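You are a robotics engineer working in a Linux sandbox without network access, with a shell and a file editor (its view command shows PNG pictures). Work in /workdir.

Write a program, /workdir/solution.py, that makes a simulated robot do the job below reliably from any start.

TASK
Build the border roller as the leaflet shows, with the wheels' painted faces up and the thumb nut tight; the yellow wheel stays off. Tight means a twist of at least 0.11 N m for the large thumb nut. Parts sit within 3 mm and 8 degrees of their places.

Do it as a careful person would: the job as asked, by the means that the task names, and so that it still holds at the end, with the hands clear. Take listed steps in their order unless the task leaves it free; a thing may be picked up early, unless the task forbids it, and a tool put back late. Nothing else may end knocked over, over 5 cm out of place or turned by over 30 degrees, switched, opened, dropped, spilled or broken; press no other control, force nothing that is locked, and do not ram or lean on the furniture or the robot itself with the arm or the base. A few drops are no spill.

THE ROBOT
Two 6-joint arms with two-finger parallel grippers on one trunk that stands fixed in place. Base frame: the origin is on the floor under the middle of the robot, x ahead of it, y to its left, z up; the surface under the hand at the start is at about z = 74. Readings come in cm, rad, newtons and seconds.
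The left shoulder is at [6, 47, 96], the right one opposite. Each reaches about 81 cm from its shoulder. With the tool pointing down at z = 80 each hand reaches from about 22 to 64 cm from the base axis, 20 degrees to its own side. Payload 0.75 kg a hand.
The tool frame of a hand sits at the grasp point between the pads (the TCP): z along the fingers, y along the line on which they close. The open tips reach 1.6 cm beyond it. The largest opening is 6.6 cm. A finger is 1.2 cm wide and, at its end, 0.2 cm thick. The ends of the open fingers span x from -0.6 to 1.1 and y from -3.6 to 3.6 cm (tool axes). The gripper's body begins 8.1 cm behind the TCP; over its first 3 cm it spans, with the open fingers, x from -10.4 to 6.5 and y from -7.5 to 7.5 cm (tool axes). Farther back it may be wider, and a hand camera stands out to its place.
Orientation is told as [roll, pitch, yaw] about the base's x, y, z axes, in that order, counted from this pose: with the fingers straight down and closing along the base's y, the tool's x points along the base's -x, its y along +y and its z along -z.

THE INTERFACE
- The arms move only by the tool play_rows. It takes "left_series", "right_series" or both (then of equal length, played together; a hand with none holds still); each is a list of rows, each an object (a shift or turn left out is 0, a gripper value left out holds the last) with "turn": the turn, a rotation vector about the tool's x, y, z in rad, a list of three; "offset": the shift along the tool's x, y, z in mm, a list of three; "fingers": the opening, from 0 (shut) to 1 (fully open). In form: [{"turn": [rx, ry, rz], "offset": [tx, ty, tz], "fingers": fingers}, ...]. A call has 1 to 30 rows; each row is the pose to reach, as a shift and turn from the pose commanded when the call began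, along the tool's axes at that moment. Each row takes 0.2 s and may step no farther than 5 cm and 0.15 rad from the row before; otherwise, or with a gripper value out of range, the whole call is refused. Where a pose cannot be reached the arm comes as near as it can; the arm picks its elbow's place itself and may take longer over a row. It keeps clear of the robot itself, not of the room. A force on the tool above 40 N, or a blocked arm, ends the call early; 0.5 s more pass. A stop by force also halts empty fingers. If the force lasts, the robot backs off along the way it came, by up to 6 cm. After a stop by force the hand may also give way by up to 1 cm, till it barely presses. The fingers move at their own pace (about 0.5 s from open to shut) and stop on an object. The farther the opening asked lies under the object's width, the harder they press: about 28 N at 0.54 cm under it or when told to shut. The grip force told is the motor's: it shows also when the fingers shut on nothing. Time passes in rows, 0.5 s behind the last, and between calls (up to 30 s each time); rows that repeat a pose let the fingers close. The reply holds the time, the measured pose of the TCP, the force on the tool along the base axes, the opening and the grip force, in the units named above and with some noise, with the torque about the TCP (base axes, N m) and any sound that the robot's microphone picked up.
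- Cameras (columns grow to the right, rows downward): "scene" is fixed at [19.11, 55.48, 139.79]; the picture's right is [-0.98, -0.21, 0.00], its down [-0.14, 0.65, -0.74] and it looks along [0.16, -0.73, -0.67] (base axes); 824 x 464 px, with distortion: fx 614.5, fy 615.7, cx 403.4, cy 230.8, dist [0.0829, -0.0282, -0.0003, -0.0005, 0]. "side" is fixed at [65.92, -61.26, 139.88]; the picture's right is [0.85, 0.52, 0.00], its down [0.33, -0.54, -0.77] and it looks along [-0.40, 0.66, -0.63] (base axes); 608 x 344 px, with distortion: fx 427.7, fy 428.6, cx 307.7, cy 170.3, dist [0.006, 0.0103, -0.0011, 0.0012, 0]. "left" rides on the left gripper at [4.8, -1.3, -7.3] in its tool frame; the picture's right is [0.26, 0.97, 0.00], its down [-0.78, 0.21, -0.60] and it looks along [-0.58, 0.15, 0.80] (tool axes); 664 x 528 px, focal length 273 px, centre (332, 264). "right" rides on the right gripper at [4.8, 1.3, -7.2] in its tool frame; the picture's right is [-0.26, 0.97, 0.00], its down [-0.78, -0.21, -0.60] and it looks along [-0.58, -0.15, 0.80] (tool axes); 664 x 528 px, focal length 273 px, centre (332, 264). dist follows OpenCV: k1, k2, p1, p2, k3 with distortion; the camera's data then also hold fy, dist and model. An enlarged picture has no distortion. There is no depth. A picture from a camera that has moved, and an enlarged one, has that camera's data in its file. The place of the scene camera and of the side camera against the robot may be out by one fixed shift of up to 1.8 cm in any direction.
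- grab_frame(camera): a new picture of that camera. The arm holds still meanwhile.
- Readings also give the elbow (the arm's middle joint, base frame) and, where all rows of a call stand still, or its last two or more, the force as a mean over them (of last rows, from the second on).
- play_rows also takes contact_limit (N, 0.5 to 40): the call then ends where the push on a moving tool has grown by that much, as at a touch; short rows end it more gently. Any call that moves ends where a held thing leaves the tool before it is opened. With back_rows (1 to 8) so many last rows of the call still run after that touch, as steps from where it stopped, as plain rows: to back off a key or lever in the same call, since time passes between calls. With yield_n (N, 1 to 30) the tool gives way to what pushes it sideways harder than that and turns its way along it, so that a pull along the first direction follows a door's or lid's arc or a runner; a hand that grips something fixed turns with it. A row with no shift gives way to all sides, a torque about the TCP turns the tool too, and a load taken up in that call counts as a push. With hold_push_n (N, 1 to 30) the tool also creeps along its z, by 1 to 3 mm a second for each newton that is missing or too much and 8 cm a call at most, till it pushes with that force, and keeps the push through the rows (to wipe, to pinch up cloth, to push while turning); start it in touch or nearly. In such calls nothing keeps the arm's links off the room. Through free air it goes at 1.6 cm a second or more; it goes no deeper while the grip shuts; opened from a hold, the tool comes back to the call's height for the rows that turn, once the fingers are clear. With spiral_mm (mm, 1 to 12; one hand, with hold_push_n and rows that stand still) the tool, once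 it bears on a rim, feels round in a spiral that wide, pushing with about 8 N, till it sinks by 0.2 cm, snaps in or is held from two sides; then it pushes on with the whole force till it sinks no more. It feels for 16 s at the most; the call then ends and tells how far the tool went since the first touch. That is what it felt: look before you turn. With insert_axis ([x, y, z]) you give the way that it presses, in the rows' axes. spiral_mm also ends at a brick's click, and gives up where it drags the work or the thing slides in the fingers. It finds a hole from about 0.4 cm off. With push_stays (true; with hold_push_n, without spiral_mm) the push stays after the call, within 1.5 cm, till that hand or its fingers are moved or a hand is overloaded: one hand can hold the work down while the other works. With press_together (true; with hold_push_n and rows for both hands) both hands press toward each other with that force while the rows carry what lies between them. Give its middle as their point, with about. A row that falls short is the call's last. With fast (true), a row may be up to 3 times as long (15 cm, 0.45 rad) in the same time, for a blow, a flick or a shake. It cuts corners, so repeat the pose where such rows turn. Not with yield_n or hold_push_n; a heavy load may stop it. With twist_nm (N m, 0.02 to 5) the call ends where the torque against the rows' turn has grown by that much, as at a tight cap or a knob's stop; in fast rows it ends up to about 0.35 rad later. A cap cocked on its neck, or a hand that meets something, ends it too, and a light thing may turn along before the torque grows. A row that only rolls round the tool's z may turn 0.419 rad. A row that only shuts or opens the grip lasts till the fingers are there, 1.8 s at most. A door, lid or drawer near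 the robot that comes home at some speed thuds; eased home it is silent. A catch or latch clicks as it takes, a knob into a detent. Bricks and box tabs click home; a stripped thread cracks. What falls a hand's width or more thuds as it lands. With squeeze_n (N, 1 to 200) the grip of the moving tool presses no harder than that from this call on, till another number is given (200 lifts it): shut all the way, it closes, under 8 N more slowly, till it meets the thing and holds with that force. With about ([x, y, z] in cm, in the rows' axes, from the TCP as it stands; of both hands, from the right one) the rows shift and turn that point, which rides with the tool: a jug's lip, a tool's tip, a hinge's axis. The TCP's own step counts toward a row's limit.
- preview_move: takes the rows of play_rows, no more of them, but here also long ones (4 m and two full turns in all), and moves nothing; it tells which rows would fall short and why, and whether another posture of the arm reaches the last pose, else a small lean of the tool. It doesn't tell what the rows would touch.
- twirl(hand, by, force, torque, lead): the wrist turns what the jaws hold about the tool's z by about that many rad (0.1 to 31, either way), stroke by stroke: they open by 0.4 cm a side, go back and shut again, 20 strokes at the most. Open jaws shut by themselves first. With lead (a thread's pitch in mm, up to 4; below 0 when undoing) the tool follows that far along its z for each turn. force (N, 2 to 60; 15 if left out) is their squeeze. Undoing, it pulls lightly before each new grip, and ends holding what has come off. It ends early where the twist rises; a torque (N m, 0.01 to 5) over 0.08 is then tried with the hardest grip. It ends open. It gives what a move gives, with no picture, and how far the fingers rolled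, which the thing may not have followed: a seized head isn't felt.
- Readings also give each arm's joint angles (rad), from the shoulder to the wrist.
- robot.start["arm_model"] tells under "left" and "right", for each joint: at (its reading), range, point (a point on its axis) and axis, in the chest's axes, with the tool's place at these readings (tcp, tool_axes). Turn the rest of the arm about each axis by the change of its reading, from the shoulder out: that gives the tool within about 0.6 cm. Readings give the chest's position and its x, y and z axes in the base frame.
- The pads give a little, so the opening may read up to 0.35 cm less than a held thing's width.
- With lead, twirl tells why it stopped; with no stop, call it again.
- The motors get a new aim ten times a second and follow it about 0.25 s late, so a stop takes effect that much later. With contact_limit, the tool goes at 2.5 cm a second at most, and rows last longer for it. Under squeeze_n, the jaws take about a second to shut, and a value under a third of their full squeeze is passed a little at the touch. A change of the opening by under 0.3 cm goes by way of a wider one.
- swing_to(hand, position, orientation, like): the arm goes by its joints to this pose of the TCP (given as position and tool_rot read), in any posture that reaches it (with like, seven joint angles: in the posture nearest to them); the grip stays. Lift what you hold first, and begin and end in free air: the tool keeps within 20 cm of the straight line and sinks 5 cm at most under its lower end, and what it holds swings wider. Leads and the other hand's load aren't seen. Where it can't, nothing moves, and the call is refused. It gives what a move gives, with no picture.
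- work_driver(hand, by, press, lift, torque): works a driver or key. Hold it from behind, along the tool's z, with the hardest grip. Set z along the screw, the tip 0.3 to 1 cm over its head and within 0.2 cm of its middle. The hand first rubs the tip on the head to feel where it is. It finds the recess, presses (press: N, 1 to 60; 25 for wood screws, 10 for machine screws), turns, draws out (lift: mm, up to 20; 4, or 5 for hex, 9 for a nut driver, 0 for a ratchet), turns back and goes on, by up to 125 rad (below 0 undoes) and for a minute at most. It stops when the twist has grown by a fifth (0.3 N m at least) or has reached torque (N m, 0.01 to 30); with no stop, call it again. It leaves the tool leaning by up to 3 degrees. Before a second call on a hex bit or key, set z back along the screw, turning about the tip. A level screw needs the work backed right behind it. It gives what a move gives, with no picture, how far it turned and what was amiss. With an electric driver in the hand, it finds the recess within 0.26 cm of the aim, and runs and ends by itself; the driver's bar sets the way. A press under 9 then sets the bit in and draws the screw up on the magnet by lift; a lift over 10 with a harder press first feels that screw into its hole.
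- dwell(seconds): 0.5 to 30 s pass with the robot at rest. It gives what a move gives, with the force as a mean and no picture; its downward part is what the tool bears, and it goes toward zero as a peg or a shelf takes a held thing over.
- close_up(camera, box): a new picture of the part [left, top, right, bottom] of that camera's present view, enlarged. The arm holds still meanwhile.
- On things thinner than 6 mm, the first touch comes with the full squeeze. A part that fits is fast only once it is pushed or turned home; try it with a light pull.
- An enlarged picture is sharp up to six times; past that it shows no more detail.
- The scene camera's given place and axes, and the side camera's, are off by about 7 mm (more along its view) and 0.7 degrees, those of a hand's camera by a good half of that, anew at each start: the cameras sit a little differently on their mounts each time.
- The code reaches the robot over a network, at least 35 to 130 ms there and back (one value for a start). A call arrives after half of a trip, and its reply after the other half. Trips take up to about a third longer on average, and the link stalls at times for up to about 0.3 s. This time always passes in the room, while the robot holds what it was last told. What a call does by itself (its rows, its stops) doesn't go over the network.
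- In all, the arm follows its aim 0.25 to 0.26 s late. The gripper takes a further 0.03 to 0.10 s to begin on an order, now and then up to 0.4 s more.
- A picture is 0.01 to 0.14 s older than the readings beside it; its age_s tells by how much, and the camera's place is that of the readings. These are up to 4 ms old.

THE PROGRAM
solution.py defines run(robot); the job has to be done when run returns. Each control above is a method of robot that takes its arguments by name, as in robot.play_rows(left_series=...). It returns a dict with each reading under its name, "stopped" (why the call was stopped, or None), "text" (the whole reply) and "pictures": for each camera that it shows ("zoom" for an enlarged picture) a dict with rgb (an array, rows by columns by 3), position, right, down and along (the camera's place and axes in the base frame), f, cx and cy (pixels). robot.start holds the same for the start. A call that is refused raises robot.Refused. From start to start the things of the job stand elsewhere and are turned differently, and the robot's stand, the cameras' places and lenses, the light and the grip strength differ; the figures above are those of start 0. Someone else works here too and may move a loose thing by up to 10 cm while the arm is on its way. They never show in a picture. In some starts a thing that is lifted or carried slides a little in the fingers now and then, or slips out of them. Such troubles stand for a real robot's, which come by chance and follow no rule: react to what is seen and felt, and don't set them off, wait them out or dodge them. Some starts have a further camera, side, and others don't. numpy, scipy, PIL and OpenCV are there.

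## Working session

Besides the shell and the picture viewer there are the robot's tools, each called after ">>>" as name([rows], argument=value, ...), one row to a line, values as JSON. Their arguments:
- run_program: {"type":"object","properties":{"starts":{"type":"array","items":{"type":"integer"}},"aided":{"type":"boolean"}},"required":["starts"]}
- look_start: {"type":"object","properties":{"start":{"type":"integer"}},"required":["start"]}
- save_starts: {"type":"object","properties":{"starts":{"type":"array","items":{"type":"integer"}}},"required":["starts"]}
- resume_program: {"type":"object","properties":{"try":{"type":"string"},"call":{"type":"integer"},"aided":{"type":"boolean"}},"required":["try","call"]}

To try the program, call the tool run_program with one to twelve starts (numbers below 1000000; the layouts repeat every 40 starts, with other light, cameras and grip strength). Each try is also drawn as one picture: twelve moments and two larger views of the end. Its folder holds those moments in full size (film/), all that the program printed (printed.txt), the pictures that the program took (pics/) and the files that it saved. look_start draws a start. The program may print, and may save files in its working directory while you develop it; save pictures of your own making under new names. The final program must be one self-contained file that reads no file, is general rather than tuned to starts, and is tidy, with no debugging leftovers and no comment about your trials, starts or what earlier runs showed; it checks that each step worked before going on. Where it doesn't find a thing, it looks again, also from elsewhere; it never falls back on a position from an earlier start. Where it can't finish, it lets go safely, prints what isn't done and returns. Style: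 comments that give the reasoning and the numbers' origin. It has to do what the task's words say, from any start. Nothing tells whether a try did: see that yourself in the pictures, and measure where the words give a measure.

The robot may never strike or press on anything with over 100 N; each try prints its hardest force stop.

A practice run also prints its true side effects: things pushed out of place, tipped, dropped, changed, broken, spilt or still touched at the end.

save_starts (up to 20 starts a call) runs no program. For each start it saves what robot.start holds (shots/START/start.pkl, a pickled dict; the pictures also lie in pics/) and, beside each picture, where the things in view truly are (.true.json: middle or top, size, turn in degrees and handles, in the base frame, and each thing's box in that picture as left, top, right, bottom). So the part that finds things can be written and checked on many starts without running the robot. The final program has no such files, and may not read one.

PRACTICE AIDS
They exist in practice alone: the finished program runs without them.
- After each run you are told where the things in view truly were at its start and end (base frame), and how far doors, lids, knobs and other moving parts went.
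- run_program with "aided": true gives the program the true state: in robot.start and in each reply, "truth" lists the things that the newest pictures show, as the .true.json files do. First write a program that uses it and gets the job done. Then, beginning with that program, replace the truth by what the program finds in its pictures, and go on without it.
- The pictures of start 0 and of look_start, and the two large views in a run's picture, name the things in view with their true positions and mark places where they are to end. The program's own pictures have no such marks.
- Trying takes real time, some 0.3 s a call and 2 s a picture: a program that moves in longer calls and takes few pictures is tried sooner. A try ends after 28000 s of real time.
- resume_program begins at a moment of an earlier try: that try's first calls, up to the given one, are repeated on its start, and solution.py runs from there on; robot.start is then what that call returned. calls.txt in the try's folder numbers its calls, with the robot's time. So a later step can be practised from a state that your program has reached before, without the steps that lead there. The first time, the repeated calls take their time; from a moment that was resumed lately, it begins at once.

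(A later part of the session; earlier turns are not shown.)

>>> run_program(starts=[216,217,218,219,220,222,223,224,226,228,229,230])

```text
start 216: the program ran to its end; ended at 720 s after 475 calls; force stops 0; side effects: none; picture: runs/039_start216/film.png
truly, at the start (base frame, cm): roller handle middle [41.7, -5.8, 79.1], turned -152.0 degrees; black spacer middle [30.7, -21.8, 74.4], turned 19.0 degrees; blue wave wheel middle [56.7, 10.4, 74.8], turned 162.0 degrees; black spacer middle [32.2, 6.5, 74.4], turned 170.0 degrees; green tree wheel middle [45.4, -19.6, 74.8], turned -17.0 degrees; black spacer middle [33.9, -17.2, 74.4], turned -156.0 degrees; red hill wheel middle [40.3, 8.3, 74.8], turned 98.0 degrees; large thumb nut middle [33.2, -27.0, 74.7], turned -144.0 degrees; blue globe segment middle [32.4, -35.3, 79.9], turned -90.0 degrees; red globe segment middle [40.6, -35.3, 79.9], turned -90.0 degrees; green globe segment middle [48.8, -35.3, 79.9], turned -90.0 degrees; drying board middle [44.7, -35.0, 74.9], turned -90.0 degrees; yellow road wheel middle [55.7, -12.0, 74.8], turned -129.0 degrees; purple globe segment middle [57.0, -35.3, 79.9], turned -90.0 degrees; globe pillar middle [48.2, -45.5, 84.0], turned -180.0 degrees; south cap middle [34.7, -48.0, 79.3], turned -90.0 degrees
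truly, at the end (base frame, cm): roller handle middle [29.8, -7.4, 79.1], turned -94.0 degrees; black spacer middle [30.4, 0.5, 76.2], turned -59.0 degrees; blue wave wheel middle [30.4, 0.5, 77.4], turned -169.0 degrees; green tree wheel middle [30.4, 0.5, 79.8], turned -47.0 degrees; black spacer middle [30.4, 0.5, 78.6], turned -169.0 degrees; red hill wheel middle [30.4, 0.5, 82.2], turned 82.0 degrees; large thumb nut middle [30.4, 0.5, 83.8], turned 110.0 degrees; blue globe segment middle [32.4, -35.3, 79.9], turned -90.0 degrees; red globe segment middle [40.6, -35.3, 79.9], turned -90.0 degrees; green globe segment middle [48.8, -35.3, 79.9], turned -90.0 degrees; south cap middle [34.7, -48.0, 79.3], turned -90.0 degrees; drying board middle [44.7, -35.0, 74.9], turned -90.0 degrees; globe pillar middle [48.2, -45.5, 84.0], turned -180.0 degrees; model hut middle [48.8, 42.8, 75.3], turned 180.0 degrees; purple globe segment middle [57.0, -35.3, 79.9], turned -90.0 degrees; long sand layer middle [44.0, 52.4, 74.5], turned -90.0 degrees
Looking again: the left arm did not arrive (stopped in row 7 (left hand): the held thing left the tool; the commanded pose is now the measured one).
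The roller is built and its nut is tight.

start 217: the program ran to its end; ended at 632 s after 425 calls; force stops 0; side effects: none; picture: runs/039_start217/film.png
truly, at the start (base frame, cm): roller handle middle [31.4, 5.0, 79.1], turned -159.0 degrees; black spacer middle [37.1, 13.6, 74.4], turned -69.0 degrees; blue wave wheel middle [36.7, 25.0, 74.8], turned -43.0 degrees; black spacer middle [22.9, 19.0, 74.4], turned 68.0 degrees; green tree wheel middle [48.0, -9.6, 74.8], turned -11.0 degrees; black spacer middle [28.2, 19.0, 74.4], turned 1.0 degrees; red hill wheel middle [49.8, 30.9, 74.8], turned 51.0 degrees; large thumb nut middle [30.3, -10.5, 74.7], turned -89.0 degrees; green globe segment middle [38.8, -20.3, 79.9], turned -90.0 degrees; red globe segment middle [30.6, -20.3, 79.9], turned -90.0 degrees; purple globe segment middle [47.0, -20.3, 79.9], turned -90.0 degrees; yellow road wheel middle [45.7, 3.0, 74.8], turned -129.0 degrees; blue globe segment middle [22.4, -20.3, 79.9], turned -90.0 degrees; drying board middle [34.7, -20.0, 74.9], turned -90.0 degrees; globe pillar middle [38.2, -30.5, 84.0], turned 180.0 degrees; leaflet middle [66.6, 4.5, 87.3], turned -94.0 degrees
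truly, at the end (base frame, cm): roller handle middle [32.4, -1.0, 79.1], turned -39.0 degrees; black spacer middle [26.2, 4.0, 76.2], turned -24.0 degrees; blue wave wheel middle [26.2, 4.0, 77.4], turned -15.0 degrees; black spacer middle [26.2, 4.0, 81.0], turned 4.0 degrees; green tree wheel middle [26.2, 4.0, 79.8], turned -118.0 degrees; black spacer middle [26.2, 4.0, 78.6], turned -39.0 degrees; red hill wheel middle [26.2, 4.0, 82.2], turned 157.0 degrees; large thumb nut middle [26.2, 4.0, 83.8], turned 170.0 degrees; red globe segment middle [30.6, -20.3, 79.9], turned -90.0 degrees; blue globe segment middle [22.4, -20.3, 79.9], turned -90.0 degrees; south cap middle [24.7, -33.0, 79.3], turned -90.0 degrees; globe pillar middle [38.2, -30.5, 84.0], turned 180.0 degrees; green globe segment middle [38.8, -20.3, 79.9], turned -90.0 degrees; drying board middle [34.7, -20.0, 74.9], turned -90.0 degrees; purple globe segment middle [47.0, -20.3, 79.9], turned -90.0 degrees; weighted globe foot middle [34.7, -45.0, 75.7], turned -90.0 degrees
The roller is built and its nut is tight.

start 218: the program ran to its end; ended at 628 s after 429 calls; force stops 0; side effects: none; picture: runs/039_start218/film.png
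truly, at the start (base frame, cm): roller handle middle [28.1, -5.2, 79.1], turned -165.0 degrees; black spacer middle [19.9, -19.0, 74.4], turned 49.0 degrees; blue wave wheel middle [45.9, -2.5, 74.8], turned 7.0 degrees; black spacer middle [29.0, -20.7, 74.4], turned 43.0 degrees; green tree wheel middle [35.1, 7.0, 74.8], turned -101.0 degrees; black spacer middle [29.2, -26.5, 74.4], turned 48.0 degrees; red hill wheel middle [46.9, 13.6, 74.8], turned -53.0 degrees; large thumb nut middle [35.5, 13.6, 74.7], turned -74.0 degrees; blue globe segment middle [22.4, -35.3, 79.9], turned -90.0 degrees; red globe segment middle [30.6, -35.3, 79.9], turned -90.0 degrees; yellow road wheel middle [45.7, -12.0, 74.8], turned -129.0 degrees; green globe segment middle [38.8, -35.3, 79.9], turned -90.0 degrees; model hut middle [38.8, 42.8, 75.3], turned 180.0 degrees; drying board middle [34.7, -35.0, 74.9], turned -90.0 degrees; purple globe segment middle [47.0, -35.3, 79.9], turned -90.0 degrees; leaflet middle [66.6, -6.5, 87.3], turned -100.0 degrees
truly, at the end (base frame, cm): roller handle middle [28.4, -8.0, 79.1], turned -76.0 degrees; blue wave wheel middle [26.4, -0.2, 77.4], turned 96.0 degrees; black spacer middle [26.4, -0.2, 76.2], turned -32.0 degrees; green tree wheel middle [26.4, -0.2, 79.8], turned -175.0 degrees; black spacer middle [26.4, -0.2, 78.6], turned -12.0 degrees; red hill wheel middle [26.4, -0.2, 82.2], turned 82.0 degrees; large thumb nut middle [26.3, -0.2, 83.8], turned -46.0 degrees; red globe segment middle [30.6, -35.3, 79.9], turned -90.0 degrees; blue globe segment middle [22.4, -35.3, 79.9], turned -90.0 degrees; green globe segment middle [38.8, -35.3, 79.9], turned -90.0 degrees; drying board middle [34.7, -35.0, 74.9],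 turned -90.0 degrees; purple globe segment middle [47.0, -35.3, 79.9], turned -90.0 degrees; globe pillar middle [38.2, -45.5, 84.0], turned -180.0 degrees; south cap middle [24.7, -48.0, 79.3], turned -90.0 degrees; model hut middle [38.8, 42.8, 75.3], turned 180.0 degrees; lighthouse tower middle [40.8, 48.4, 76.2], turned -175.0 degrees
The roller is built and its nut is tight.

start 219: the program ran to its end; ended at 628 s after 426 calls; force stops 0; side effects: none; picture: runs/039_start219/film.png
truly, at the start (base frame, cm): roller handle middle [32.4, -3.2, 79.1], turned -160.0 degrees; black spacer middle [32.3, -12.4, 74.4], turned 8.0 degrees; blue wave wheel middle [54.3, 7.1, 74.8], turned -87.0 degrees; black spacer middle [31.0, 9.1, 74.4], turned 136.0 degrees; green tree wheel middle [40.4, -15.3, 74.8], turned 5.0 degrees; black spacer middle [45.7, 5.0, 74.4], turned -97.0 degrees; red hill wheel middle [25.4, 19.4, 74.8], turned 67.0 degrees; large thumb nut middle [36.4, 10.7, 74.7], turned 116.0 degrees; red globe segment middle [35.6, -30.3, 79.9], turned -90.0 degrees; blue globe segment middle [27.4, -30.3, 79.9], turned -90.0 degrees; green globe segment middle [43.8, -30.3, 79.9], turned -90.0 degrees; yellow road wheel middle [50.7, -7.0, 74.8], turned -129.0 degrees; drying board middle [39.7, -30.0, 74.9], turned -90.0 degrees; purple globe segment middle [52.0, -30.3, 79.9], turned -90.0 degrees; globe pillar middle [43.2, -40.5, 84.0], turned -180.0 degrees; south cap middle [29.7, -43.0, 79.3], turned -90.0 degrees
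truly, at the end (base frame, cm): roller handle middle [26.3, -7.6, 79.1], turned -85.0 degrees; black spacer middle [25.6, 0.4, 76.2], turned -37.0 degrees; blue wave wheel middle [25.6, 0.4, 77.4], turned -163.0 degrees; black spacer middle [25.7, 0.4, 78.6], turned 62.0 degrees; green tree wheel middle [25.6, 0.4, 79.8], turned -11.0 degrees; black spacer middle [25.7, 0.4, 81.0], turned -97.0 degrees; red hill wheel middle [25.7, 0.4, 82.2], turned 36.0 degrees; large thumb nut middle [25.6, 0.4, 83.8], turned 128.0 degrees; blue globe segment middle [27.4, -30.3, 79.9], turned -90.0 degrees; red globe segment middle [35.6, -30.3, 79.9], turned -90.0 degrees; green globe segment middle [43.8, -30.3, 79.9], turned -90.0 degrees; south cap middle [29.7, -43.0, 79.3], turned -90.0 degrees; drying board middle [39.7, -30.0, 74.9], turned -90.0 degrees; globe pillar middle [43.2, -40.5, 84.0], turned -180.0 degrees; purple globe segment middle [52.0, -30.3, 79.9], turned -90.0 degrees; model hut middle [43.8, 47.8, 75.3], turned 180.0 degrees
The roller is built and its nut is tight.

start 220: the program ran to its end; ended at 597 s after 435 calls; force stops 0; side effects: none; picture: runs/039_start220/film.png
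truly, at the start (base frame, cm): roller handle middle [32.3, 3.9, 79.1], turned 151.0 degrees; black spacer middle [41.1, 14.4, 74.4], turned -16.0 degrees; blue wave wheel middle [55.7, 13.9, 74.8], turned -108.0 degrees; black spacer middle [49.2, 19.1, 74.4], turned -116.0 degrees; green tree wheel middle [31.7, -10.0, 74.8], turned -138.0 degrees; black spacer middle [40.0, -5.8, 74.4], turned -42.0 degrees; red hill wheel middle [28.7, 29.2, 74.8], turned 48.0 degrees; large thumb nut middle [47.7, 29.9, 74.7], turned -78.0 degrees; red globe segment middle [35.6, -20.3, 79.9], turned -90.0 degrees; blue globe segment middle [27.4, -20.3, 79.9], turned -90.0 degrees; green globe segment middle [43.8, -20.3, 79.9], turned -90.0 degrees; drying board middle [39.7, -20.0, 74.9], turned -90.0 degrees; purple globe segment middle [52.0, -20.3, 79.9], turned -90.0 degrees; globe pillar middle [43.2, -30.5, 84.0], turned -180.0 degrees; yellow road wheel middle [50.7, 3.0, 74.8], turned -129.0 degrees; south cap middle [29.7, -33.0, 79.3], turned -90.0 degrees
truly, at the end (base frame, cm): roller handle middle [25.7, 9.1, 79.1], turned 80.0 degrees; black spacer middle [24.3, 1.3, 76.2], turned 26.0 degrees; blue wave wheel middle [24.3, 1.3, 77.4], turned 121.0 degrees; black spacer middle [24.3, 1.3, 78.6], turned -100.0 degrees; green tree wheel middle [24.3, 1.3, 79.8], turned 149.0 degrees; black spacer middle [24.3, 1.3, 81.0], turned -72.0 degrees; red hill wheel middle [24.3, 1.3, 82.2], turned 49.0 degrees; large thumb nut middle [24.3, 1.3, 83.8], turned -128.0 degrees; blue globe segment middle [27.4, -20.3, 79.9], turned -90.0 degrees; red globe segment middle [35.6, -20.3, 79.9], turned -90.0 degrees; south cap middle [29.7, -33.0, 79.3], turned -90.0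 degrees; globe pillar middle [43.2, -30.5, 84.0], turned -180.0 degrees; green globe segment middle [43.8, -20.3, 79.9], turned -90.0 degrees; drying board middle [39.7, -20.0, 74.9], turned -90.0 degrees; weighted globe foot middle [39.7, -45.0, 75.7], turned -90.0 degrees; purple globe segment middle [52.0, -20.3, 79.9], turned -90.0 degrees
The roller is built and its nut is tight.

start 222: the program ran to its end; ended at 711 s after 473 calls; force stops 0; side effects: none; picture: runs/039_start222/film.png
truly, at the start (base frame, cm): roller handle middle [31.5, -4.5, 79.1], turned -155.0 degrees; black spacer middle [20.9, 12.8, 74.4], turned 71.0 degrees; blue wave wheel middle [48.0, -1.4, 74.8], turned -34.0 degrees; black spacer middle [45.0, 18.4, 74.4], turned 16.0 degrees; green tree wheel middle [27.7, -16.3, 74.8], turned -46.0 degrees; black spacer middle [38.2, 7.0, 74.4], turned -110.0 degrees; red hill wheel middle [27.8, 8.5, 74.8], turned 33.0 degrees; large thumb nut middle [31.3, 17.8, 74.7], turned -45.0 degrees; red globe segment middle [30.6, -35.3, 79.9], turned -90.0 degrees; green globe segment middle [38.8, -35.3, 79.9], turned -90.0 degrees; blue globe segment middle [22.4, -35.3, 79.9], turned -90.0 degrees; yellow road wheel middle [45.7, -12.0, 74.8], turned -129.0 degrees; purple globe segment middle [47.0, -35.3, 79.9], turned -90.0 degrees; drying board middle [34.7, -35.0, 74.9], turned -90.0 degrees; globe pillar middle [38.2, -45.5, 84.0], turned 180.0 degrees; leaflet middle [64.8, -5.7, 87.3], turned -93.0 degrees
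truly, at the end (base frame, cm): roller handle middle [31.6, -8.7, 79.1], turned -67.0 degrees; black spacer middle [28.5, -1.4, 81.0], turned -94.0 degrees; blue wave wheel middle [28.5, -1.4, 77.4], turned 26.0 degrees; black spacer middle [28.5, -1.4, 76.2], turned 58.0 degrees; green tree wheel middle [28.5, -1.4, 79.8], turned -1.0 degrees; black spacer middle [28.5, -1.4, 78.6], turned -52.0 degrees; red hill wheel middle [28.5, -1.4, 82.2], turned -42.0 degrees; large thumb nut middle [28.5, -1.4, 83.8], turned 16.0 degrees; red globe segment middle [30.6, -35.3, 79.9], turned -90.0 degrees; blue globe segment middle [22.4, -35.3, 79.9], turned -90.0 degrees; green globe segment middle [38.8, -35.3, 79.9], turned -90.0 degrees; drying board middle [34.7, -35.0, 74.9], turned -90.0 degrees; purple globe segment middle [47.0, -35.3, 79.9], turned -90.0 degrees; globe pillar middle [38.2, -45.5, 84.0], turned 180.0 degrees; south cap middle [24.7, -48.0, 79.3], turned -90.0 degrees; model hut middle [38.8, 42.8, 75.3], turned 180.0 degrees
Looking again: the handle is not where it was.
The roller is built and its nut is tight.

start 223: the program ran to its end; ended at 636 s after 436 calls; force stops 0; side effects: none; picture: runs/039_start223/film.png
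truly, at the start (base frame, cm): roller handle middle [35.0, -5.1, 79.1], turned -107.0 degrees; black spacer middle [35.1, 23.7, 74.4], turned 166.0 degrees; blue wave wheel middle [38.4, 14.2, 74.8], turned -12.0 degrees; black spacer middle [49.6, 16.7, 74.4], turned 112.0 degrees; green tree wheel middle [47.8, 5.5, 74.8], turned -102.0 degrees; black spacer middle [27.5, 0.5, 74.4], turned -165.0 degrees; red hill wheel middle [25.6, 17.0, 74.8], turned 60.0 degrees; large thumb nut middle [24.1, -16.4, 74.7], turned 52.0 degrees; yellow road wheel middle [45.7, -7.0, 74.8], turned -129.0 degrees; green globe segment middle [38.8, -30.3, 79.9], turned -90.0 degrees; red globe segment middle [30.6, -30.3, 79.9], turned -90.0 degrees; model hut middle [38.8, 47.8, 75.3], turned 180.0 degrees; purple globe segment middle [47.0, -30.3, 79.9], turned -90.0 degrees; blue globe segment middle [22.4, -30.3, 79.9], turned -90.0 degrees; drying board middle [34.7, -30.0, 74.9], turned -90.0 degrees; leaflet middle [65.0, 1.5, 87.3], turned -95.0 degrees
truly, at the end (base frame, cm): roller handle middle [34.0, -7.9, 79.1], turned -92.0 degrees; black spacer middle [34.2, 0.0, 76.2], turned -121.0 degrees; blue wave wheel middle [34.3, 0.1, 77.4], turned 33.0 degrees; black spacer middle [34.3, 0.1, 78.6], turned -142.0 degrees; green tree wheel middle [34.2, 0.0, 79.8], turned -29.0 degrees; black spacer middle [34.2, 0.1, 81.0], turned -136.0 degrees; red hill wheel middle [34.2, 0.1, 82.2], turned 90.0 degrees; large thumb nut middle [34.2, 0.1, 83.8], turned 8.0 degrees; red globe segment middle [30.6, -30.3, 79.9], turned -90.0 degrees; blue globe segment middle [22.4, -30.3, 79.9], turned -90.0 degrees; green globe segment middle [38.8, -30.3, 79.9], turned -90.0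 degrees; globe pillar middle [38.2, -40.5, 84.0], turned -180.0 degrees; drying board middle [34.7, -30.0, 74.9], turned -90.0 degrees; south cap middle [24.7, -43.0, 79.3], turned -90.0 degrees; purple globe segment middle [47.0, -30.3, 79.9], turned -90.0 degrees; model hut middle [38.8, 47.8, 75.3], turned 180.0 degrees
The roller is built and its nut is tight.

start 224: the program ran to its end; ended at 694 s after 475 calls; force stops 0; side effects: none; picture: runs/039_start224/film.png
truly, at the start (base frame, cm): roller handle middle [29.2, 3.1, 79.1], turned -161.0 degrees; black spacer middle [53.0, 9.9, 74.4], turned 161.0 degrees; blue wave wheel middle [37.7, 16.8, 74.8], turned 155.0 degrees; black spacer middle [29.6, 14.3, 74.4], turned 83.0 degrees; green tree wheel middle [40.2, -12.5, 74.8], turned 96.0 degrees; black spacer middle [28.4, 20.1, 74.4], turned -89.0 degrees; red hill wheel middle [42.9, 26.7, 74.8], turned -86.0 degrees; large thumb nut middle [36.6, -5.8, 74.7], turned -49.0 degrees; yellow road wheel middle [45.7, -2.0, 74.8], turned -129.0 degrees; green globe segment middle [38.8, -25.3, 79.9], turned -90.0 degrees; red globe segment middle [30.6, -25.3, 79.9], turned -90.0 degrees; purple globe segment middle [47.0, -25.3, 79.9], turned -90.0 degrees; blue globe segment middle [22.4, -25.3, 79.9], turned -90.0 degrees; drying board middle [34.7, -25.0, 74.9], turned -90.0 degrees; leaflet middle [66.9, 1.5, 87.3], turned -87.0 degrees; globe pillar middle [38.2, -35.5, 84.0], turned 180.0 degrees
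truly, at the end (base frame, cm): roller handle middle [27.0, -4.3, 79.1], turned -87.0 degrees; black spacer middle [26.7, 3.7, 81.0], turned 144.0 degrees; blue wave wheel middle [26.7, 3.7, 77.4], turned -164.0 degrees; black spacer middle [26.7, 3.7, 78.6], turned -38.0 degrees; green tree wheel middle [26.7, 3.7, 79.8], turned 3.0 degrees; black spacer middle [26.6, 3.7, 76.2], turned -71.0 degrees; red hill wheel middle [26.7, 3.6, 82.2], turned -116.0 degrees; large thumb nut middle [26.6, 3.6, 83.8], turned -113.0 degrees; red globe segment middle [30.6, -25.3, 79.9], turned -90.0 degrees; blue globe segment middle [22.4, -25.3, 79.9], turned -90.0 degrees; green globe segment middle [38.8, -25.3, 79.9], turned -90.0 degrees; globe pillar middle [38.2, -35.5, 84.0], turned 180.0 degrees; south cap middle [24.7, -38.0, 79.3], turned -90.0 degrees; drying board middle [34.7, -25.0, 74.9], turned -90.0 degrees; purple globe segment middle [47.0, -25.3, 79.9], turned -90.0 degrees; weighted globe foot middle [34.7, -50.0, 75.7], turned -90.0 degrees
Looking again: the right arm did not arrive (stopped in row 7 (right hand): the held thing left the tool; the commanded pose is now the measured one).
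The roller is built and its nut is tight.

start 226: the program ran to its end; ended at 707 s after 475 calls; force stops 0; side effects: none; picture: runs/039_start226/film.png
truly, at the start (base frame, cm): roller handle middle [37.5, 2.7, 79.1], turned -162.0 degrees; black spacer middle [53.2, -9.1, 74.4], turned -63.0 degrees; blue wave wheel middle [56.2, 12.6, 74.8], turned 143.0 degrees; black spacer middle [47.4, 19.8, 74.4], turned 50.0 degrees; green tree wheel middle [42.6, -9.8, 74.8], turned -174.0 degrees; black spacer middle [41.9, 26.2, 74.4], turned -161.0 degrees; red hill wheel middle [46.1, 13.5, 74.8], turned -73.0 degrees; large thumb nut middle [33.4, -10.4, 74.7], turned 175.0 degrees; blue globe segment middle [32.4, -25.3, 79.9], turned -90.0 degrees; red globe segment middle [40.6, -25.3, 79.9], turned -90.0 degrees; green globe segment middle [48.8, -25.3, 79.9], turned -90.0 degrees; drying board middle [44.7, -25.0, 74.9], turned -90.0 degrees; purple globe segment middle [57.0, -25.3, 79.9], turned -90.0 degrees; south cap middle [34.7, -38.0, 79.3], turned -90.0 degrees; globe pillar middle [48.2, -35.5, 84.0], turned 180.0 degrees; yellow road wheel middle [55.7, -2.0, 74.8], turned -129.0 degrees
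truly, at the end (base frame, cm): roller handle middle [29.9, 9.4, 79.1], turned 91.0 degrees; black spacer middle [30.1, 1.5, 81.0], turned -127.0 degrees; blue wave wheel middle [30.1, 1.5, 77.4], turned 157.0 degrees; black spacer middle [30.1, 1.4, 78.6], turned 39.0 degrees; green tree wheel middle [30.1, 1.5, 79.8], turned 125.0 degrees; red hill wheel middle [30.1, 1.4, 82.2], turned -60.0 degrees; large thumb nut middle [30.1, 1.4, 83.8], turned -126.0 degrees; blue globe segment middle [32.4, -25.3, 79.9], turned -90.0 degrees; red globe segment middle [40.6, -25.3, 79.9], turned -90.0 degrees; south cap middle [34.7, -38.0, 79.3], turned -90.0 degrees; green globe segment middle [48.8, -25.3, 79.9], turned -90.0 degrees; globe pillar middle [48.2, -35.5, 84.0], turned 180.0 degrees; drying board middle [44.7, -25.0, 74.9], turned -90.0 degrees; purple globe segment middle [57.0, -25.3, 79.9], turned -90.0 degrees; weighted globe foot middle [44.7, -50.0, 75.7], turned -90.0 degrees; model hut middle [48.8, 52.8, 75.3], turned 180.0 degrees
Looking again: the spacer part is not where or as it was.
The roller is built and its nut is tight.

start 228: the program ran to its end; ended at 588 s after 405 calls; force stops 0; side effects: none; picture: runs/039_start228/film.png
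truly, at the start (base frame, cm): roller handle middle [28.9, 2.2, 79.1], turned -148.0 degrees; black spacer middle [49.7, 13.0, 74.4], turned 21.0 degrees; blue wave wheel middle [47.9, 29.3, 74.8], turned -158.0 degrees; black spacer middle [31.4, 17.2, 74.4], turned 12.0 degrees; green tree wheel middle [26.0, -14.1, 74.8], turned 81.0 degrees; black spacer middle [30.9, 12.6, 74.4], turned -10.0 degrees; red hill wheel middle [29.7, 23.9, 74.8], turned 142.0 degrees; large thumb nut middle [38.7, 15.9, 74.7], turned -143.0 degrees; red globe segment middle [30.6, -25.3, 79.9], turned -90.0 degrees; blue globe segment middle [22.4, -25.3, 79.9], turned -90.0 degrees; yellow road wheel middle [45.7, -2.0, 74.8], turned -129.0 degrees; green globe segment middle [38.8, -25.3, 79.9], turned -90.0 degrees; drying board middle [34.7, -25.0, 74.9], turned -90.0 degrees; purple globe segment middle [47.0, -25.3, 79.9], turned -90.0 degrees; model hut middle [38.8, 52.8, 75.3], turned 180.0 degrees; leaflet middle [64.1, 9.7, 87.3], turned -89.0 degrees
truly, at the end (base frame, cm): roller handle middle [31.6, -3.5, 79.1], turned -45.0 degrees; black spacer middle [26.0, 2.2, 81.0], turned 4.0 degrees; blue wave wheel middle [25.9, 2.2, 77.4], turned -113.0 degrees; black spacer middle [26.0, 2.2, 76.2], turned 69.0 degrees; green tree wheel middle [26.0, 2.2, 79.8], turned -11.0 degrees; black spacer middle [26.0, 2.2, 78.6], turned -131.0 degrees; red hill wheel middle [26.0, 2.2, 82.2], turned 127.0 degrees; large thumb nut middle [26.0, 2.2, 83.8], turned -160.0 degrees; red globe segment middle [30.6, -25.3, 79.9], turned -90.0 degrees; blue globe segment middle [22.4, -25.3, 79.9], turned -90.0 degrees; green globe segment middle [38.8, -25.3, 79.9], turned -90.0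 degrees; globe pillar middle [38.2, -35.5, 84.0], turned -180.0 degrees; south cap middle [24.7, -38.0, 79.3], turned -90.0 degrees; drying board middle [34.7, -25.0, 74.9], turned -90.0 degrees; purple globe segment middle [47.0, -25.3, 79.9], turned -90.0 degrees; weighted globe foot middle [34.7, -50.0, 75.7], turned -90.0 degrees
The roller is built and its nut is tight.

start 229: the program ran to its end; ended at 745 s after 469 calls; force stops 0; side effects: none; picture: runs/039_start229/film.png
truly, at the start (base frame, cm): roller handle middle [37.0, -0.8, 79.1], turned -141.0 degrees; black spacer middle [24.0, -11.3, 74.4], turned 0.0 degrees; blue wave wheel middle [33.6, 17.6, 74.8], turned 118.0 degrees; black spacer middle [36.6, 24.4, 74.4], turned -170.0 degrees; green tree wheel middle [42.3, 12.3, 74.8], turned -86.0 degrees; black spacer middle [56.4, 2.9, 74.4], turned 66.0 degrees; red hill wheel middle [35.5, -19.1, 74.8], turned -69.0 degrees; large thumb nut middle [49.9, 3.4, 74.7], turned -27.0 degrees; blue globe segment middle [27.4, -30.3, 79.9], turned -90.0 degrees; red globe segment middle [35.6, -30.3, 79.9], turned -90.0 degrees; model hut middle [43.8, 47.8, 75.3], turned 180.0 degrees; green globe segment middle [43.8, -30.3, 79.9], turned -90.0 degrees; yellow road wheel middle [50.7, -7.0, 74.8], turned -129.0 degrees; drying board middle [39.7, -30.0, 74.9], turned -90.0 degrees; lighthouse tower middle [45.8, 53.4, 76.2], turned -175.0 degrees; purple globe segment middle [52.0, -30.3, 79.9], turned -90.0 degrees
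truly, at the end (base frame, cm): roller handle middle [27.9, -5.8, 79.1], turned -82.0 degrees; blue wave wheel middle [26.6, 2.1, 77.4], turned 162.0 degrees; black spacer middle [26.6, 2.1, 76.2], turned -142.0 degrees; green tree wheel middle [26.7, 2.1, 79.8], turned -101.0 degrees; black spacer middle [26.7, 2.1, 81.0], turned 5.0 degrees; red hill wheel middle [26.7, 2.1, 82.2], turned -160.0 degrees; large thumb nut middle [26.7, 2.1, 83.8], turned -38.0 degrees; blue globe segment middle [27.4, -30.3, 79.9], turned -90.0 degrees; red globe segment middle [35.6, -30.3, 79.9], turned -90.0 degrees; green globe segment middle [43.8, -30.3, 79.9], turned -90.0 degrees; south cap middle [29.7, -43.0, 79.3], turned -90.0 degrees; drying board middle [39.7, -30.0, 74.9], turned -90.0 degrees; globe pillar middle [43.2, -40.5, 84.0], turned 180.0 degrees; purple globe segment middle [52.0, -30.3, 79.9], turned -90.0 degrees; model hut middle [43.8, 47.8, 75.3], turned 180.0 degrees; weighted globe foot middle [39.7, -55.0, 75.7], turned -90.0 degrees
Looking again: the spacer part is not where or as it was.
The roller is built and its nut is tight.

start 230: the program ran to its end; ended at 591 s after 416 calls; force stops 0; side effects: none; picture: runs/039_start230/film.png
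truly, at the start (base frame, cm): roller handle middle [40.9, 5.8, 79.1], turned 167.0 degrees; black spacer middle [42.3, -1.5, 74.4], turned 142.0 degrees; blue wave wheel middle [47.2, 16.8, 74.8], turned -43.0 degrees; black spacer middle [34.5, -1.7, 74.4], turned -2.0 degrees; green tree wheel middle [34.8, -15.1, 74.8], turned -129.0 degrees; black spacer middle [23.7, -23.1, 74.4], turned 83.0 degrees; red hill wheel middle [25.3, 13.4, 74.8], turned -68.0 degrees; large thumb nut middle [26.7, 3.7, 74.7], turned -33.0 degrees; red globe segment middle [35.6, -30.3, 79.9], turned -90.0 degrees; blue globe segment middle [27.4, -30.3, 79.9], turned -90.0 degrees; green globe segment middle [43.8, -30.3, 79.9], turned -90.0 degrees; yellow road wheel middle [50.7, -7.0, 74.8], turned -129.0 degrees; drying board middle [39.7, -30.0, 74.9], turned -90.0 degrees; purple globe segment middle [52.0, -30.3, 79.9], turned -90.0 degrees; globe pillar middle [43.2, -40.5, 84.0], turned -180.0 degrees; south cap middle [29.7, -43.0, 79.3], turned -90.0 degrees
truly, at the end (base frame, cm): roller handle middle [27.6, -9.7, 79.1], turned -87.0 degrees; black spacer middle [27.1, -1.7, 76.2], turned -159.0 degrees; blue wave wheel middle [27.1, -1.7, 77.4], turned -15.0 degrees; black spacer middle [27.1, -1.7, 78.6], turned -54.0 degrees; green tree wheel middle [27.1, -1.7, 79.8], turned -114.0 degrees; black spacer middle [27.1, -1.7, 81.0], turned 36.0 degrees; red hill wheel middle [27.1, -1.7, 82.2], turned -54.0 degrees; large thumb nut middle [27.2, -1.7, 83.8], turned 68.0 degrees; blue globe segment middle [27.4, -30.3, 79.9], turned -90.0 degrees; red globe segment middle [35.6, -30.3, 79.9], turned -90.0 degrees; green globe segment middle [43.8, -30.3,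 79.9], turned -90.0 degrees; south cap middle [29.7, -43.0, 79.3], turned -90.0 degrees; drying board middle [39.7, -30.0, 74.9], turned -90.0 degrees; globe pillar middle [43.2, -40.5, 84.0], turned -180.0 degrees; purple globe segment middle [52.0, -30.3, 79.9], turned -90.0 degrees; model hut middle [43.8, 47.8, 75.3], turned 180.0 degrees
The roller is built and its nut is tight.
```

```bash
cd /workdir; ls runs/039_start217/pics | tail -30; ls runs/039_start217/pics | wc -l; ls runs/039_start217/film; tail -25 runs/039_start217/calls.txt | cut -c1-220
```

```text
334_zoom.json
334_zoom.png
342_zoom.json
342_zoom.png
347_zoom.json
347_zoom.png
349_right.json
349_right.png
360_zoom.json
360_zoom.png
366_zoom.json
366_zoom.png
374_zoom.json
374_zoom.png
382_zoom.json
382_zoom.png
393_zoom.json
393_zoom.png
401_zoom.json
401_zoom.png
411_zoom.json
411_zoom.png
421_zoom.json
421_zoom.png
430_zoom.json
430_zoom.png
439_zoom.json
439_zoom.png
445_zoom.json
445_zoom.png
198
00_0s.png
01_29s.png
02_57s.png
03_94s.png
04_121s.png
05_167s.png
06_207s.png
07_258s.png
08_321s.png
09_424s.png
10_531s.png
11_632s.png
401 597.5 s close_up
402 598.9 s play_rows
403 600.0 s play_rows
404 601.4 s play_rows
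405 602.4 s play_rows
406 603.4 s play_rows
407 604.5 s play_rows
408 605.5 s play_rows
409 606.6 s play_rows
410 607.6 s play_rows
411 608.6 s play_rows
412 609.7 s play_rows
413 610.7 s play_rows
414 611.8 s play_rows
415 612.8 s play_rows
416 613.8 s play_rows
417 616.1 s play_rows
418 617.3 s play_rows
419 618.5 s play_rows
420 619.4 s swing_to
421 624.5 s play_rows
422 625.9 s play_rows
423 628.0 s play_rows
424 628.8 s swing_to
425 632.2 s play_rows
```

```bash
cd /workdir; sed -n 1,420p solution.py
```

```text
"""Builds the border roller: spacer, blue, spacer, green, spacer, red wheel, thumb nut.

Both hand cameras survey the table, which also calibrates the arms. The handle is moved to
where both hands can work on it, and each part is picked, measured in the fingers, threaded on
and checked from above. Then one hand holds the handle while the other screws the nut tight.
After any step that fails, the table is surveyed afresh; a part that has tumbled is turned back.

Lengths are in cm and angles in rad, in the base frame, unless a comment says otherwise.
"""
from collections import Counter, namedtuple
from contextlib import contextmanager

import cv2
import numpy as np
from scipy import ndimage
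from scipy.optimize import least_squares
from scipy.spatial.transform import Rotation

TABLE = 74.0
UP = np.array([0.0, 0.0, 1.0])
TOOL_DOWN = np.diag([-1.0, 1.0, -1.0])   # the tool's axes at roll = pitch = yaw = 0
JOINTS = [0, 1, 3, 4, 5, 6]              # the third joint reading is a dummy
OPENING = 6.6
FINGER_TIP = 1.6                         # how far the tips reach beyond the TCP
WRIST = 20.0                             # how far the wrist lies behind it
PAD_MIDDLE = 0.3                         # the hand cameras show the tips to span tool x = -0.2 to 0.85


class Trouble(Exception):
    """The job cannot go on."""


class Setback(Exception):
    """A step did not work; the things have to be looked at afresh."""


def rot(vector):
    return Rotation.from_rotvec(vector).as_matrix()


def rot_vector(matrix):
    return Rotation.from_matrix(matrix).as_rotvec()


def wrap(angle):
    return (angle + np.pi) % (2 * np.pi) - np.pi


def heading(angle):
    return np.stack([np.cos(angle), np.sin(angle), np.zeros_like(angle)], -1)


def at(xy, height):
    """The point, or points, at that height above the table."""
    xy = np.asarray(xy, float)[..., :2]
    return np.concatenate([xy, np.full_like(xy[..., :1], TABLE + height)], -1)


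def flat_distance(a, b):
    return float(np.hypot(a[0] - b[0], a[1] - b[1]))


def line_distance(p, a, b):
    """From p to the line between a and b, seen from above."""
    offset, line = (p - a)[..., :2], (b - a)[..., :2]
    share = np.clip((offset * line).sum(-1) / (line ** 2).sum(-1), 0, 1)
    return np.linalg.norm(offset - share[..., None] * line, axis=-1)


def attitude(yaw, lean=0.0):
    """Tool axes with the jaws closing level, the hand camera facing the heading `yaw`,
    and the fingers leaning towards that heading."""
    yaw, lean = np.broadcast_arrays(yaw, lean)
    along = np.sin(lean)[..., None] * heading(yaw) - np.cos(lean)[..., None] * UP
    across = heading(yaw + np.pi / 2)
    return np.stack([np.cross(across, along), across, along], -1)


def yaw_of(R):
    return np.arctan2(-R[..., 0, 1], R[..., 1, 1])


# ---------------------------------------------------------------- the arms

class Chain:
    """One arm's kinematics, from robot.start["arm_model"]."""

    def __init__(self, start, side):
        model = start["arm_model"][side]
        chest_axes = np.array(start["chest axes"], float).T
        chest = np.array(start["chest position"], float)
        self.home = np.array(model["at"])[JOINTS]
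        self.limits = np.array(model["range"])[JOINTS]
        self.points = np.array(model["point"])[JOINTS] @ chest_axes.T + chest
        self.axes = np.array(model["axis"])[JOINTS] @ chest_axes.T
        self.axes /= np.linalg.norm(self.axes, axis=1)[:, None]
        self.tcp = chest_axes @ np.array(model["tcp"]) + chest
        self.tool = Rotation.from_matrix(chest_axes @ np.array(model["tool_axes"]).T).as_matrix()

    def _links(self, q):
        turns = rot(self.axes * (q - self.home)[:, None])
        R, t, points, axes = np.eye(3), np.zeros(3), [], []
        for point, axis, turn in zip(self.points, self.axes, turns):
            points.append(R @ point + t)
            axes.append(R @ axis)
            t = t + R @ (point - turn @ point)
            R = R @ turn
        return R @ self.tcp + t, R @ self.tool, np.array(points), np.array(axes)

    def forward(self, q):
        return self._links(q)[:2]

    def inverse(self, p, R, q):
        """Joint angles near q for the pose, and the error left (turns count with the lever
        from wrist to TCP)."""
        for _ in range(60):
            now_p, now_R, points, axes = self._links(q)
            error = np.r_[p - now_p, WRIST * rot_vector(R @ now_R.T)]
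            if np.linalg.norm(error) < 1e-4:
                break
            jac = np.vstack([np.cross(axes, now_p - points).T, WRIST * axes.T])
            step = np.linalg.solve(jac.T @ jac + 0.05 * np.eye(6), jac.T @ error)
            q = np.clip(q + step * min(1, 0.3 / np.abs(step).max()), *self.limits.T)
        return q, np.linalg.norm(error)


class Arm:
    """An arm with its hand camera. p and R are the tool's true pose: the readings, put
    right by `errors` (six joint offsets, the camera's shift and its turn on the mount)."""

    # Command minus reading of each joint after it has moved in its minus and in its plus
    # direction. Friction makes the two differ; gravity shifts both at shoulder and elbow.
    LAG = np.array([[-0.003, -0.048, -0.02, -0.002, -0.003, -0.002], [0.003, -0.008, 0.0, 0.002, 0.003, 0.002]])

    def __init__(self, robot, side):
        self.robot, self.side = robot, side
        self.sign = 1 if side == "left" else -1
        self.chain = Chain(robot.start, side)
        self.shoulder = self.chain.points[1]
        self.errors = np.zeros(12)
        self.lag = self.LAG.copy()
        self._take(robot.start)
        self.command = self.q + self.LAG.mean(0)
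        self.anchored = False  # whether `command` is known for sure
        self.picture = robot.start["pictures"][side]
        p, R = self.chain.forward(self.q)
        axes = np.array([self.picture[name] for name in ("right", "down", "along")], float).T
        self.mount_p = R.T @ (self.picture["position"] - p)
        self.mount_R = Rotation.from_matrix(R.T @ axes).as_matrix()
        self.mat_colour = np.ones(3)
        self.clear = None      # where in its picture the open fingers leave the view free

    def _take(self, reply):
        """The pose is read finer than the joints are, so the joints are found from it."""
        self.reply = reply
        p = np.array(reply[self.side + "_position"], float)
        R = Rotation.from_euler("xyz", reply[self.side + "_tool_rot"]).as_matrix() @ TOOL_DOWN
        self.q = self.chain.inverse(p, R, np.array(reply[self.side + "_joint angles"])[JOINTS])[0]
        self.width = reply[self.side + "_grip_width"]

    @property
    def p(self):
        return self.chain.forward(self.q + self.errors[:6])[0]

    @property
    def R(self):
        return self.chain.forward(self.q + self.errors[:6])[1]

    @property
    def twist(self):
        """The torque against a clockwise turn of the upright tool, in N m."""
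        return self.reply[self.side + "_moment"][2]

    def camera_pose(self, q, errors=None):
        errors = self.errors if errors is None else errors
        p, R = self.chain.forward(q + errors[:6])
        return p + R @ (self.mount_p + errors[6:9]), R @ self.mount_R @ rot(errors[9:])

    def outward(self, p):
        """The heading from the shoulder to p."""
        return np.arctan2(p[..., 1] - self.shoulder[1], p[..., 0] - self.shoulder[0])

    def roll(self, p, R):
        """About how far the wrist is rolled in that pose."""
        return wrap(yaw_of(R) - self.outward(p - WRIST * R[..., 2]))

    def joints_for(self, p, R):
        """Joint readings at which the tool truly has this pose, elbow up."""
        seed = np.array([-self.sign * self.outward(p - WRIST * R[:, 2]), 0.5, 1.2, 0, 1.3, self.sign * self.roll(p, R)])
        q, error = self.chain.inverse(p, R, np.clip(seed, *self.chain.limits.T))
        if error > 0.05:
            raise Setback(f"the {self.side} arm cannot reach {np.round(p, 1)}")
        return q - self.errors[:6]

    def row(self, q):
        """The row that commands these joint angles."""
        (p, R), (base_p, base_R) = self.chain.forward(q), self.chain.forward(self.command)
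        return {"offset": (10 * base_R.T @ (p - base_p)).tolist(), "turn": rot_vector(base_R.T @ R).tolist()}

    def reaches(self, p, R):
        """Whether the robot would let the tool go straight down to that pose."""
        rows = [self.row(self.joints_for(p, R) + self.lag[1])]
        return "fall short" not in self.robot.preview_move(**{self.side + "_series": rows})["text"]

    def anchor(self):
        """Rows count from the commanded pose, which is not told: command a known one.
        For free air only."""
        self.command = self.q + self.LAG.mean(0)
        p, R = self.chain.forward(self.command)
        rpy = Rotation.from_matrix(R @ TOOL_DOWN).as_euler("xyz")
        self._take(self.robot.swing_to(hand=self.side, position=p.tolist(), orientation=rpy.tolist(),
                                       like=self.reply[self.side + "_joint angles"]))
        self.anchored = True

    def play(self, path, opening=None, **options):
        """Commands the joint vectors in `path`, with rows put in between to stay well under
        the limits of 5 cm and 0.15 rad a row."""
        poses, before = [], self.command
        for q in path:
            (p, R), (last_p, last_R) = self.chain.forward(q), self.chain.forward(before)
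            count = int(max(np.linalg.norm(p - last_p) / 4, np.linalg.norm(rot_vector(R @ last_R.T)) / 0.135)) + 1
            poses += [before + (q - before) * (step + 1) / count for step in range(count)]
            before = q
        fingers = {} if opening is None else {"fingers": float(min(1, opening / OPENING))}
        for first in range(0, len(poses), 25):
            part = poses[first:first + 25]
            rows = [{**self.row(q), **fingers} for q in part]
            self._take(self.robot.play_rows(**{self.side + "_series": rows}, **options))
            self.command = part[-1]
            if self.reply["stopped"] or "out of reach" in self.reply["text"]:
                self.command, self.anchored = self.q, False
                raise Setback(f"the {self.side} arm did not arrive ({self.reply['stopped'] or 'out of reach'})")

    def follow(self, goals, opening=None, learn=True):
        """Takes the joints through `goals`. Each is commanded ahead by its lag for the way
        it goes, and in free air that lag is learnt anew from where the joint comes to rest."""
        path, before, lag, way = [], self.q, self.command - self.q, np.zeros(6)
        for goal in goals:
            way = np.where(np.abs(goal - before) > 3e-4, np.sign(goal - before), way)
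            lag = np.where(way > 0, self.lag[1], np.where(way < 0, self.lag[0], lag))
            path.append(goal + lag)
            before = goal
        self.play(path + path[-1:], opening)
        if learn and self.anchored:
            seen = np.clip(self.command - self.q, self.LAG[0] - 0.02, self.LAG[1] + 0.02)
            self.lag += 0.7 * (seen - self.lag) * np.array([way < 0, way > 0])

    def move(self, p, R=None, pace=2.5, opening=None, learn=True):
        """The TCP goes to p along a straight line, at `pace` cm a row."""
        from_p, from_R = self.p, self.R
        turn = np.zeros(3) if R is None else rot_vector(R @ from_R.T)
        count = int(max(np.linalg.norm(p - from_p) / pace, np.linalg.norm(turn) / 0.1)) + 1
        q, goals = self.q + self.errors[:6], []
        for share in np.arange(1, count + 1) / count:
            q = self.chain.inverse(from_p + share * (p - from_p), rot(share * turn) @ from_R, q)[0]
            goals.append(q - self.errors[:6])
        self.follow(goals, opening, learn)

    def settle(self, p, R):
        """Friction scatters the end of a move by up to 0.5 cm. Repeats it, ever less fussily."""
        for tolerance in np.linspace(0.14, 0.35, 8):
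            if np.linalg.norm(self.p - p) < tolerance:
                break
            self.move(p, R)

    def travel(self, p, R, opening=None):
        """A long move through free air, straight in joint space but never below its ends."""
        goal = self.joints_for(p, R)
        count = int(max(np.linalg.norm(p - self.p) / 3, np.abs(goal - self.q).max() / 0.11)) + 1
        goals = []
        for share in np.arange(1, count + 1) / count:
            q = self.q + share * (goal - self.q) + self.errors[:6]
            via_p, via_R = self.chain.forward(q)
            via_p[2] = max(via_p[2], self.p[2] + share * (p[2] - self.p[2]))
            goals.append(self.chain.inverse(via_p, via_R, q)[0] - self.errors[:6])
        self.follow(goals, opening)

    def jaws(self, opening, **options):
        self.play([self.command] * 3, opening, **options)

    def relax(self):
        """Commands the middle of each joint's friction band. The arm stays where it is,
        but no longer tends to creep on in the direction it came."""
        self.play([self.q + self.lag.mean(0)] * 2)

    def roll_to(self, angle, pace, **options):
        """Turns the last joint alone, to that angle clockwise from its middle as seen along
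        the fingers. Returns whether it got there without being stopped."""
        turn = angle + self.sign * self.command[5]
        count = int(abs(turn) / pace) + 1
        rows = [{"turn": [0.0, 0.0, float(turn * step / count)]} for step in [*range(1, count + 1), count]]
        before = self.q
        self._take(self.robot.play_rows(**{self.side + "_series": rows}, **options))
        if self.reply["stopped"]:
            self.command, self.anchored = np.r_[before[:5], self.q[5]], False
            return False
        self.command = np.r_[self.command[:5], -self.sign * angle]
        return True

    def look(self, centre=None, radius=3.0):
        """A picture of the hand camera, enlarged to a ball round `centre` if that is given."""
        if centre is None:
            return View(self.robot.grab_frame(camera=self.side)["pictures"][self.side], self)
        c, R = self.camera_pose(self.q)
        x, y, z = (centre - c) @ R
        pic = self.picture
        rows, columns = pic["rgb"].shape[:2]
        z = max(z, 1.0)
        u, v = pic["cx"] + pic["f"] * x / z, pic["cy"] + pic["f"] * y / z
        # Off its axis the wide lens stretches a ball by 1 / cos of the angle.
        half = min(pic["f"] * radius * np.linalg.norm([x, y, z]) / z ** 2, rows / 2)
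        u, v = np.clip(u, half, columns - half), np.clip(v, half, rows - half)
        box = [int(u - half), int(v - half), int(u + half), int(v + half)]
        return View(self.robot.close_up(camera=self.side, box=box)["pictures"]["zoom"], self)


# ---------------------------------------------------------------- seeing

# A round thing is known by its rims: radius, depth under the top face, and the arc that shows.
# An arc is a range of the cosine between the rim's outward normal and the way to the camera.
# The sizes were measured in enlarged pictures. It is gripped with the fingertips `tips` above
# what it stands on, and the pads' middle line meeting its axis `bite` above them.
Shape = namedtuple("Shape", "radius height rims tips bite", defaults=[0.3, 0.6])
ALL, NEAR, FAR = (-1, 1), (0.4, 1), (-1, -0.4)
WHEEL = Shape(2.6, 1.6, [(0.435, 0, ALL), (1.1, 0, ALL), (2.2, 0, ALL)])
SPACER = Shape(1.0, 0.8, [(0.44, 0, ALL), (0.96, 0, FAR), (0.98, 0.8, NEAR), (0.44, 0.7, (-1, -0.8))], 0.15, 0.35)
NUT = Shape(1.25, 1.4, [(0.34, 0, ALL), (1.15, 0, ALL)])
HEAD = Shape(1.9, 1.8, [(1.88, 0.2, ALL)])
AXLE = Shape(0.4, 10.3, [(0.2, 0, ALL), (0.3, 0.1, (-1, 0.3))], 6.0)    # gripped on its plain shank
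GRIP = Shape(1.4, 1.8, [])                                     # the handle's far end
STACKED_WHEEL = WHEEL._replace(rims=WHEEL.rims[1:])            # the axle hides the hole
STACKED_SPACER = SPACER._replace(rims=[(0.98, 0, ALL)])
FLIPPED_WHEEL = WHEEL._replace(rims=[(0.43, 0.1, ALL), (2.29, 0, ALL)])
FLIPPED_NUT = Shape(1.25, 1.4, [(0.33, 0, ALL), (1.17, 0.45, ALL)], 0.15, 0.35)
COLLAR = NUT._replace(rims=[(0.7, 0, ALL)])                    # on the nut's underside

# Hues as (log red/green, log blue/green) against the grey mat, measured likewise.
PAINTS = {"blue": (-0.34, 0.52), "green": (-0.43, -0.64), "red": (0.9, -0.14), "yellow": (0.13, -1.0)}
GREY, HUB, BRASS = (0, 0), (0.17, -0.29), (0.2, -0.85)
BROWN, WOOD, BOARD = (0.29, -0.13), (0.2, -0.33), (0.3, -0.55)    # handle, bare table, drying board

SHAPES = {"spacer": SPACER, "nut": NUT, "handle": AXLE, **dict.fromkeys(PAINTS, WHEEL)}
STACKED = {"spacer": STACKED_SPACER, "nut": NUT, **dict.fromkeys(PAINTS, STACKED_WHEEL)}
FLIPPED = {"nut": FLIPPED_NUT, **dict.fromkeys(PAINTS, FLIPPED_WHEEL)}    # a spacer may lie either way


def hue_distance(colour, wanted):
    hue = np.log(colour[..., ::2] + 0.02) - np.log(colour[..., 1:2] + 0.02)
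    return np.linalg.norm(hue - wanted, axis=-1)


def edge_field(image, blur):
    """Each pixel's edge as (cos, sin) of twice its normal's angle, so that light-to-dark and
    dark-to-light count alike. The length nears 1 where a colour steps by far more than 10 %."""
    smooth = np.log(cv2.GaussianBlur(image, (0, 0), blur) + 0.08)
    down, right = np.gradient(smooth * 2.5 * blur, axis=(0, 1))
    size = np.sqrt((right ** 2 + down ** 2).sum(2)) + 1e-6
    field = np.dstack([(right ** 2 - down ** 2).sum(2), 2 * (right * down).sum(2)])
    return (field / (size * (size + 0.1))[..., None]).astype(np.float32)


class View:
    """A picture of a hand camera, taken at the arm's last reading. Colours count against
    the mat's, which takes out each camera's cast and brightness."""

    def __init__(self, picture, arm):
        self.arm, self.q, self.raw = arm, arm.q, picture["rgb"]
        self.f, self.middle = picture["f"], np.array([picture["cx"], picture["cy"]])
        self.update()

    def update(self):
        self.c, self.R = self.arm.camera_pose(self.q)
        rgb = (self.raw / self.arm.mat_colour).astype(np.float32)
        # An overexposed channel is taken to be as bright as the brightest.
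        self.rgb = np.where(self.raw >= 248, rgb.max(2, keepdims=True), rgb)

    def project(self, points, pose=None):
        c, R = pose or (self.c, self.R)
        local = (points - c) @ R
        return self.middle + self.f * local[..., :2] / np.maximum(local[..., 2:], 1e-3)

    def sample(self, points, image=None, corner=0):
        """The colours at a 2-d array of points; black outside the picture."""
        pixels = (self.project(points) - corner).astype(np.float32)
        return cv2.remap(self.rgb if image is None else image, pixels, None, cv2.INTER_LINEAR)

    def colour(self, centre, radius):
        """The median colour on a level circle."""
        turns = np.linspace(0, 2 * np.pi, 48, endpoint=False)
        return np.median(self.sample(centre + radius * heading(turns)[None])[0], axis=0)

    def kind_at(self, shape, centre):
        """What the colours on the top face make of a thing whose rims fit there."""
        face = self.colour(centre, 0.75)
        if shape is SPACER:
            return "spacer" if hue_distance(face, GREY) < 0.25 else None
        if shape in (NUT, FLIPPED_NUT):
            # Seen from straight above the brass glints: it outshines the mat, or is overexposed.
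            glints = face[1] > min(1.15, 240 / self.arm.mat_colour[1])
            return "nut" if glints or hue_distance(face, BRASS) < 0.55 else None
        # The wooden hub tells a wheel from the leaflet's prints, whose hubs are olive.
        paint = self.colour(centre, 2.39 if shape is FLIPPED_WHEEL else 1.65)
        kind = min(PAINTS, key=lambda name: hue_distance(paint, PAINTS[name]))
        return kind if hue_distance(face, HUB) < 0.35 and hue_distance(paint, PAINTS[kind]) < 0.5 else None

    def locate(self, part, reach):
        """In an enlarged picture: the middle of the part's top face, or None if no part of
        its kind lies that way up within `reach` of its place."""
        centre, _, match = self.fit(part.shape, part.p, reach)
        if part.kind == "nut" and (self.fit(COLLAR, centre, 0.05)[2] > 0.4) != (part.lie == "flipped"):
            return None
        return centre if match > 0.4 and self.kind_at(part.shape, centre) == part.kind else None

    def fit(self, shape, centre, reach, rise=0.0, tilt=0.0, axis=UP):
        """Lays the shape's rims on the picture's edges, within `reach` to the side of `centre`
        (the middle of the top face), `rise` along the axis and `tilt` of the axis.
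        Returns the centre, the axis and the match, 0 to 1."""
        toward = self.c - centre
        side = np.cross(axis, toward + 1e-3)
        side /= np.linalg.norm(side)
```

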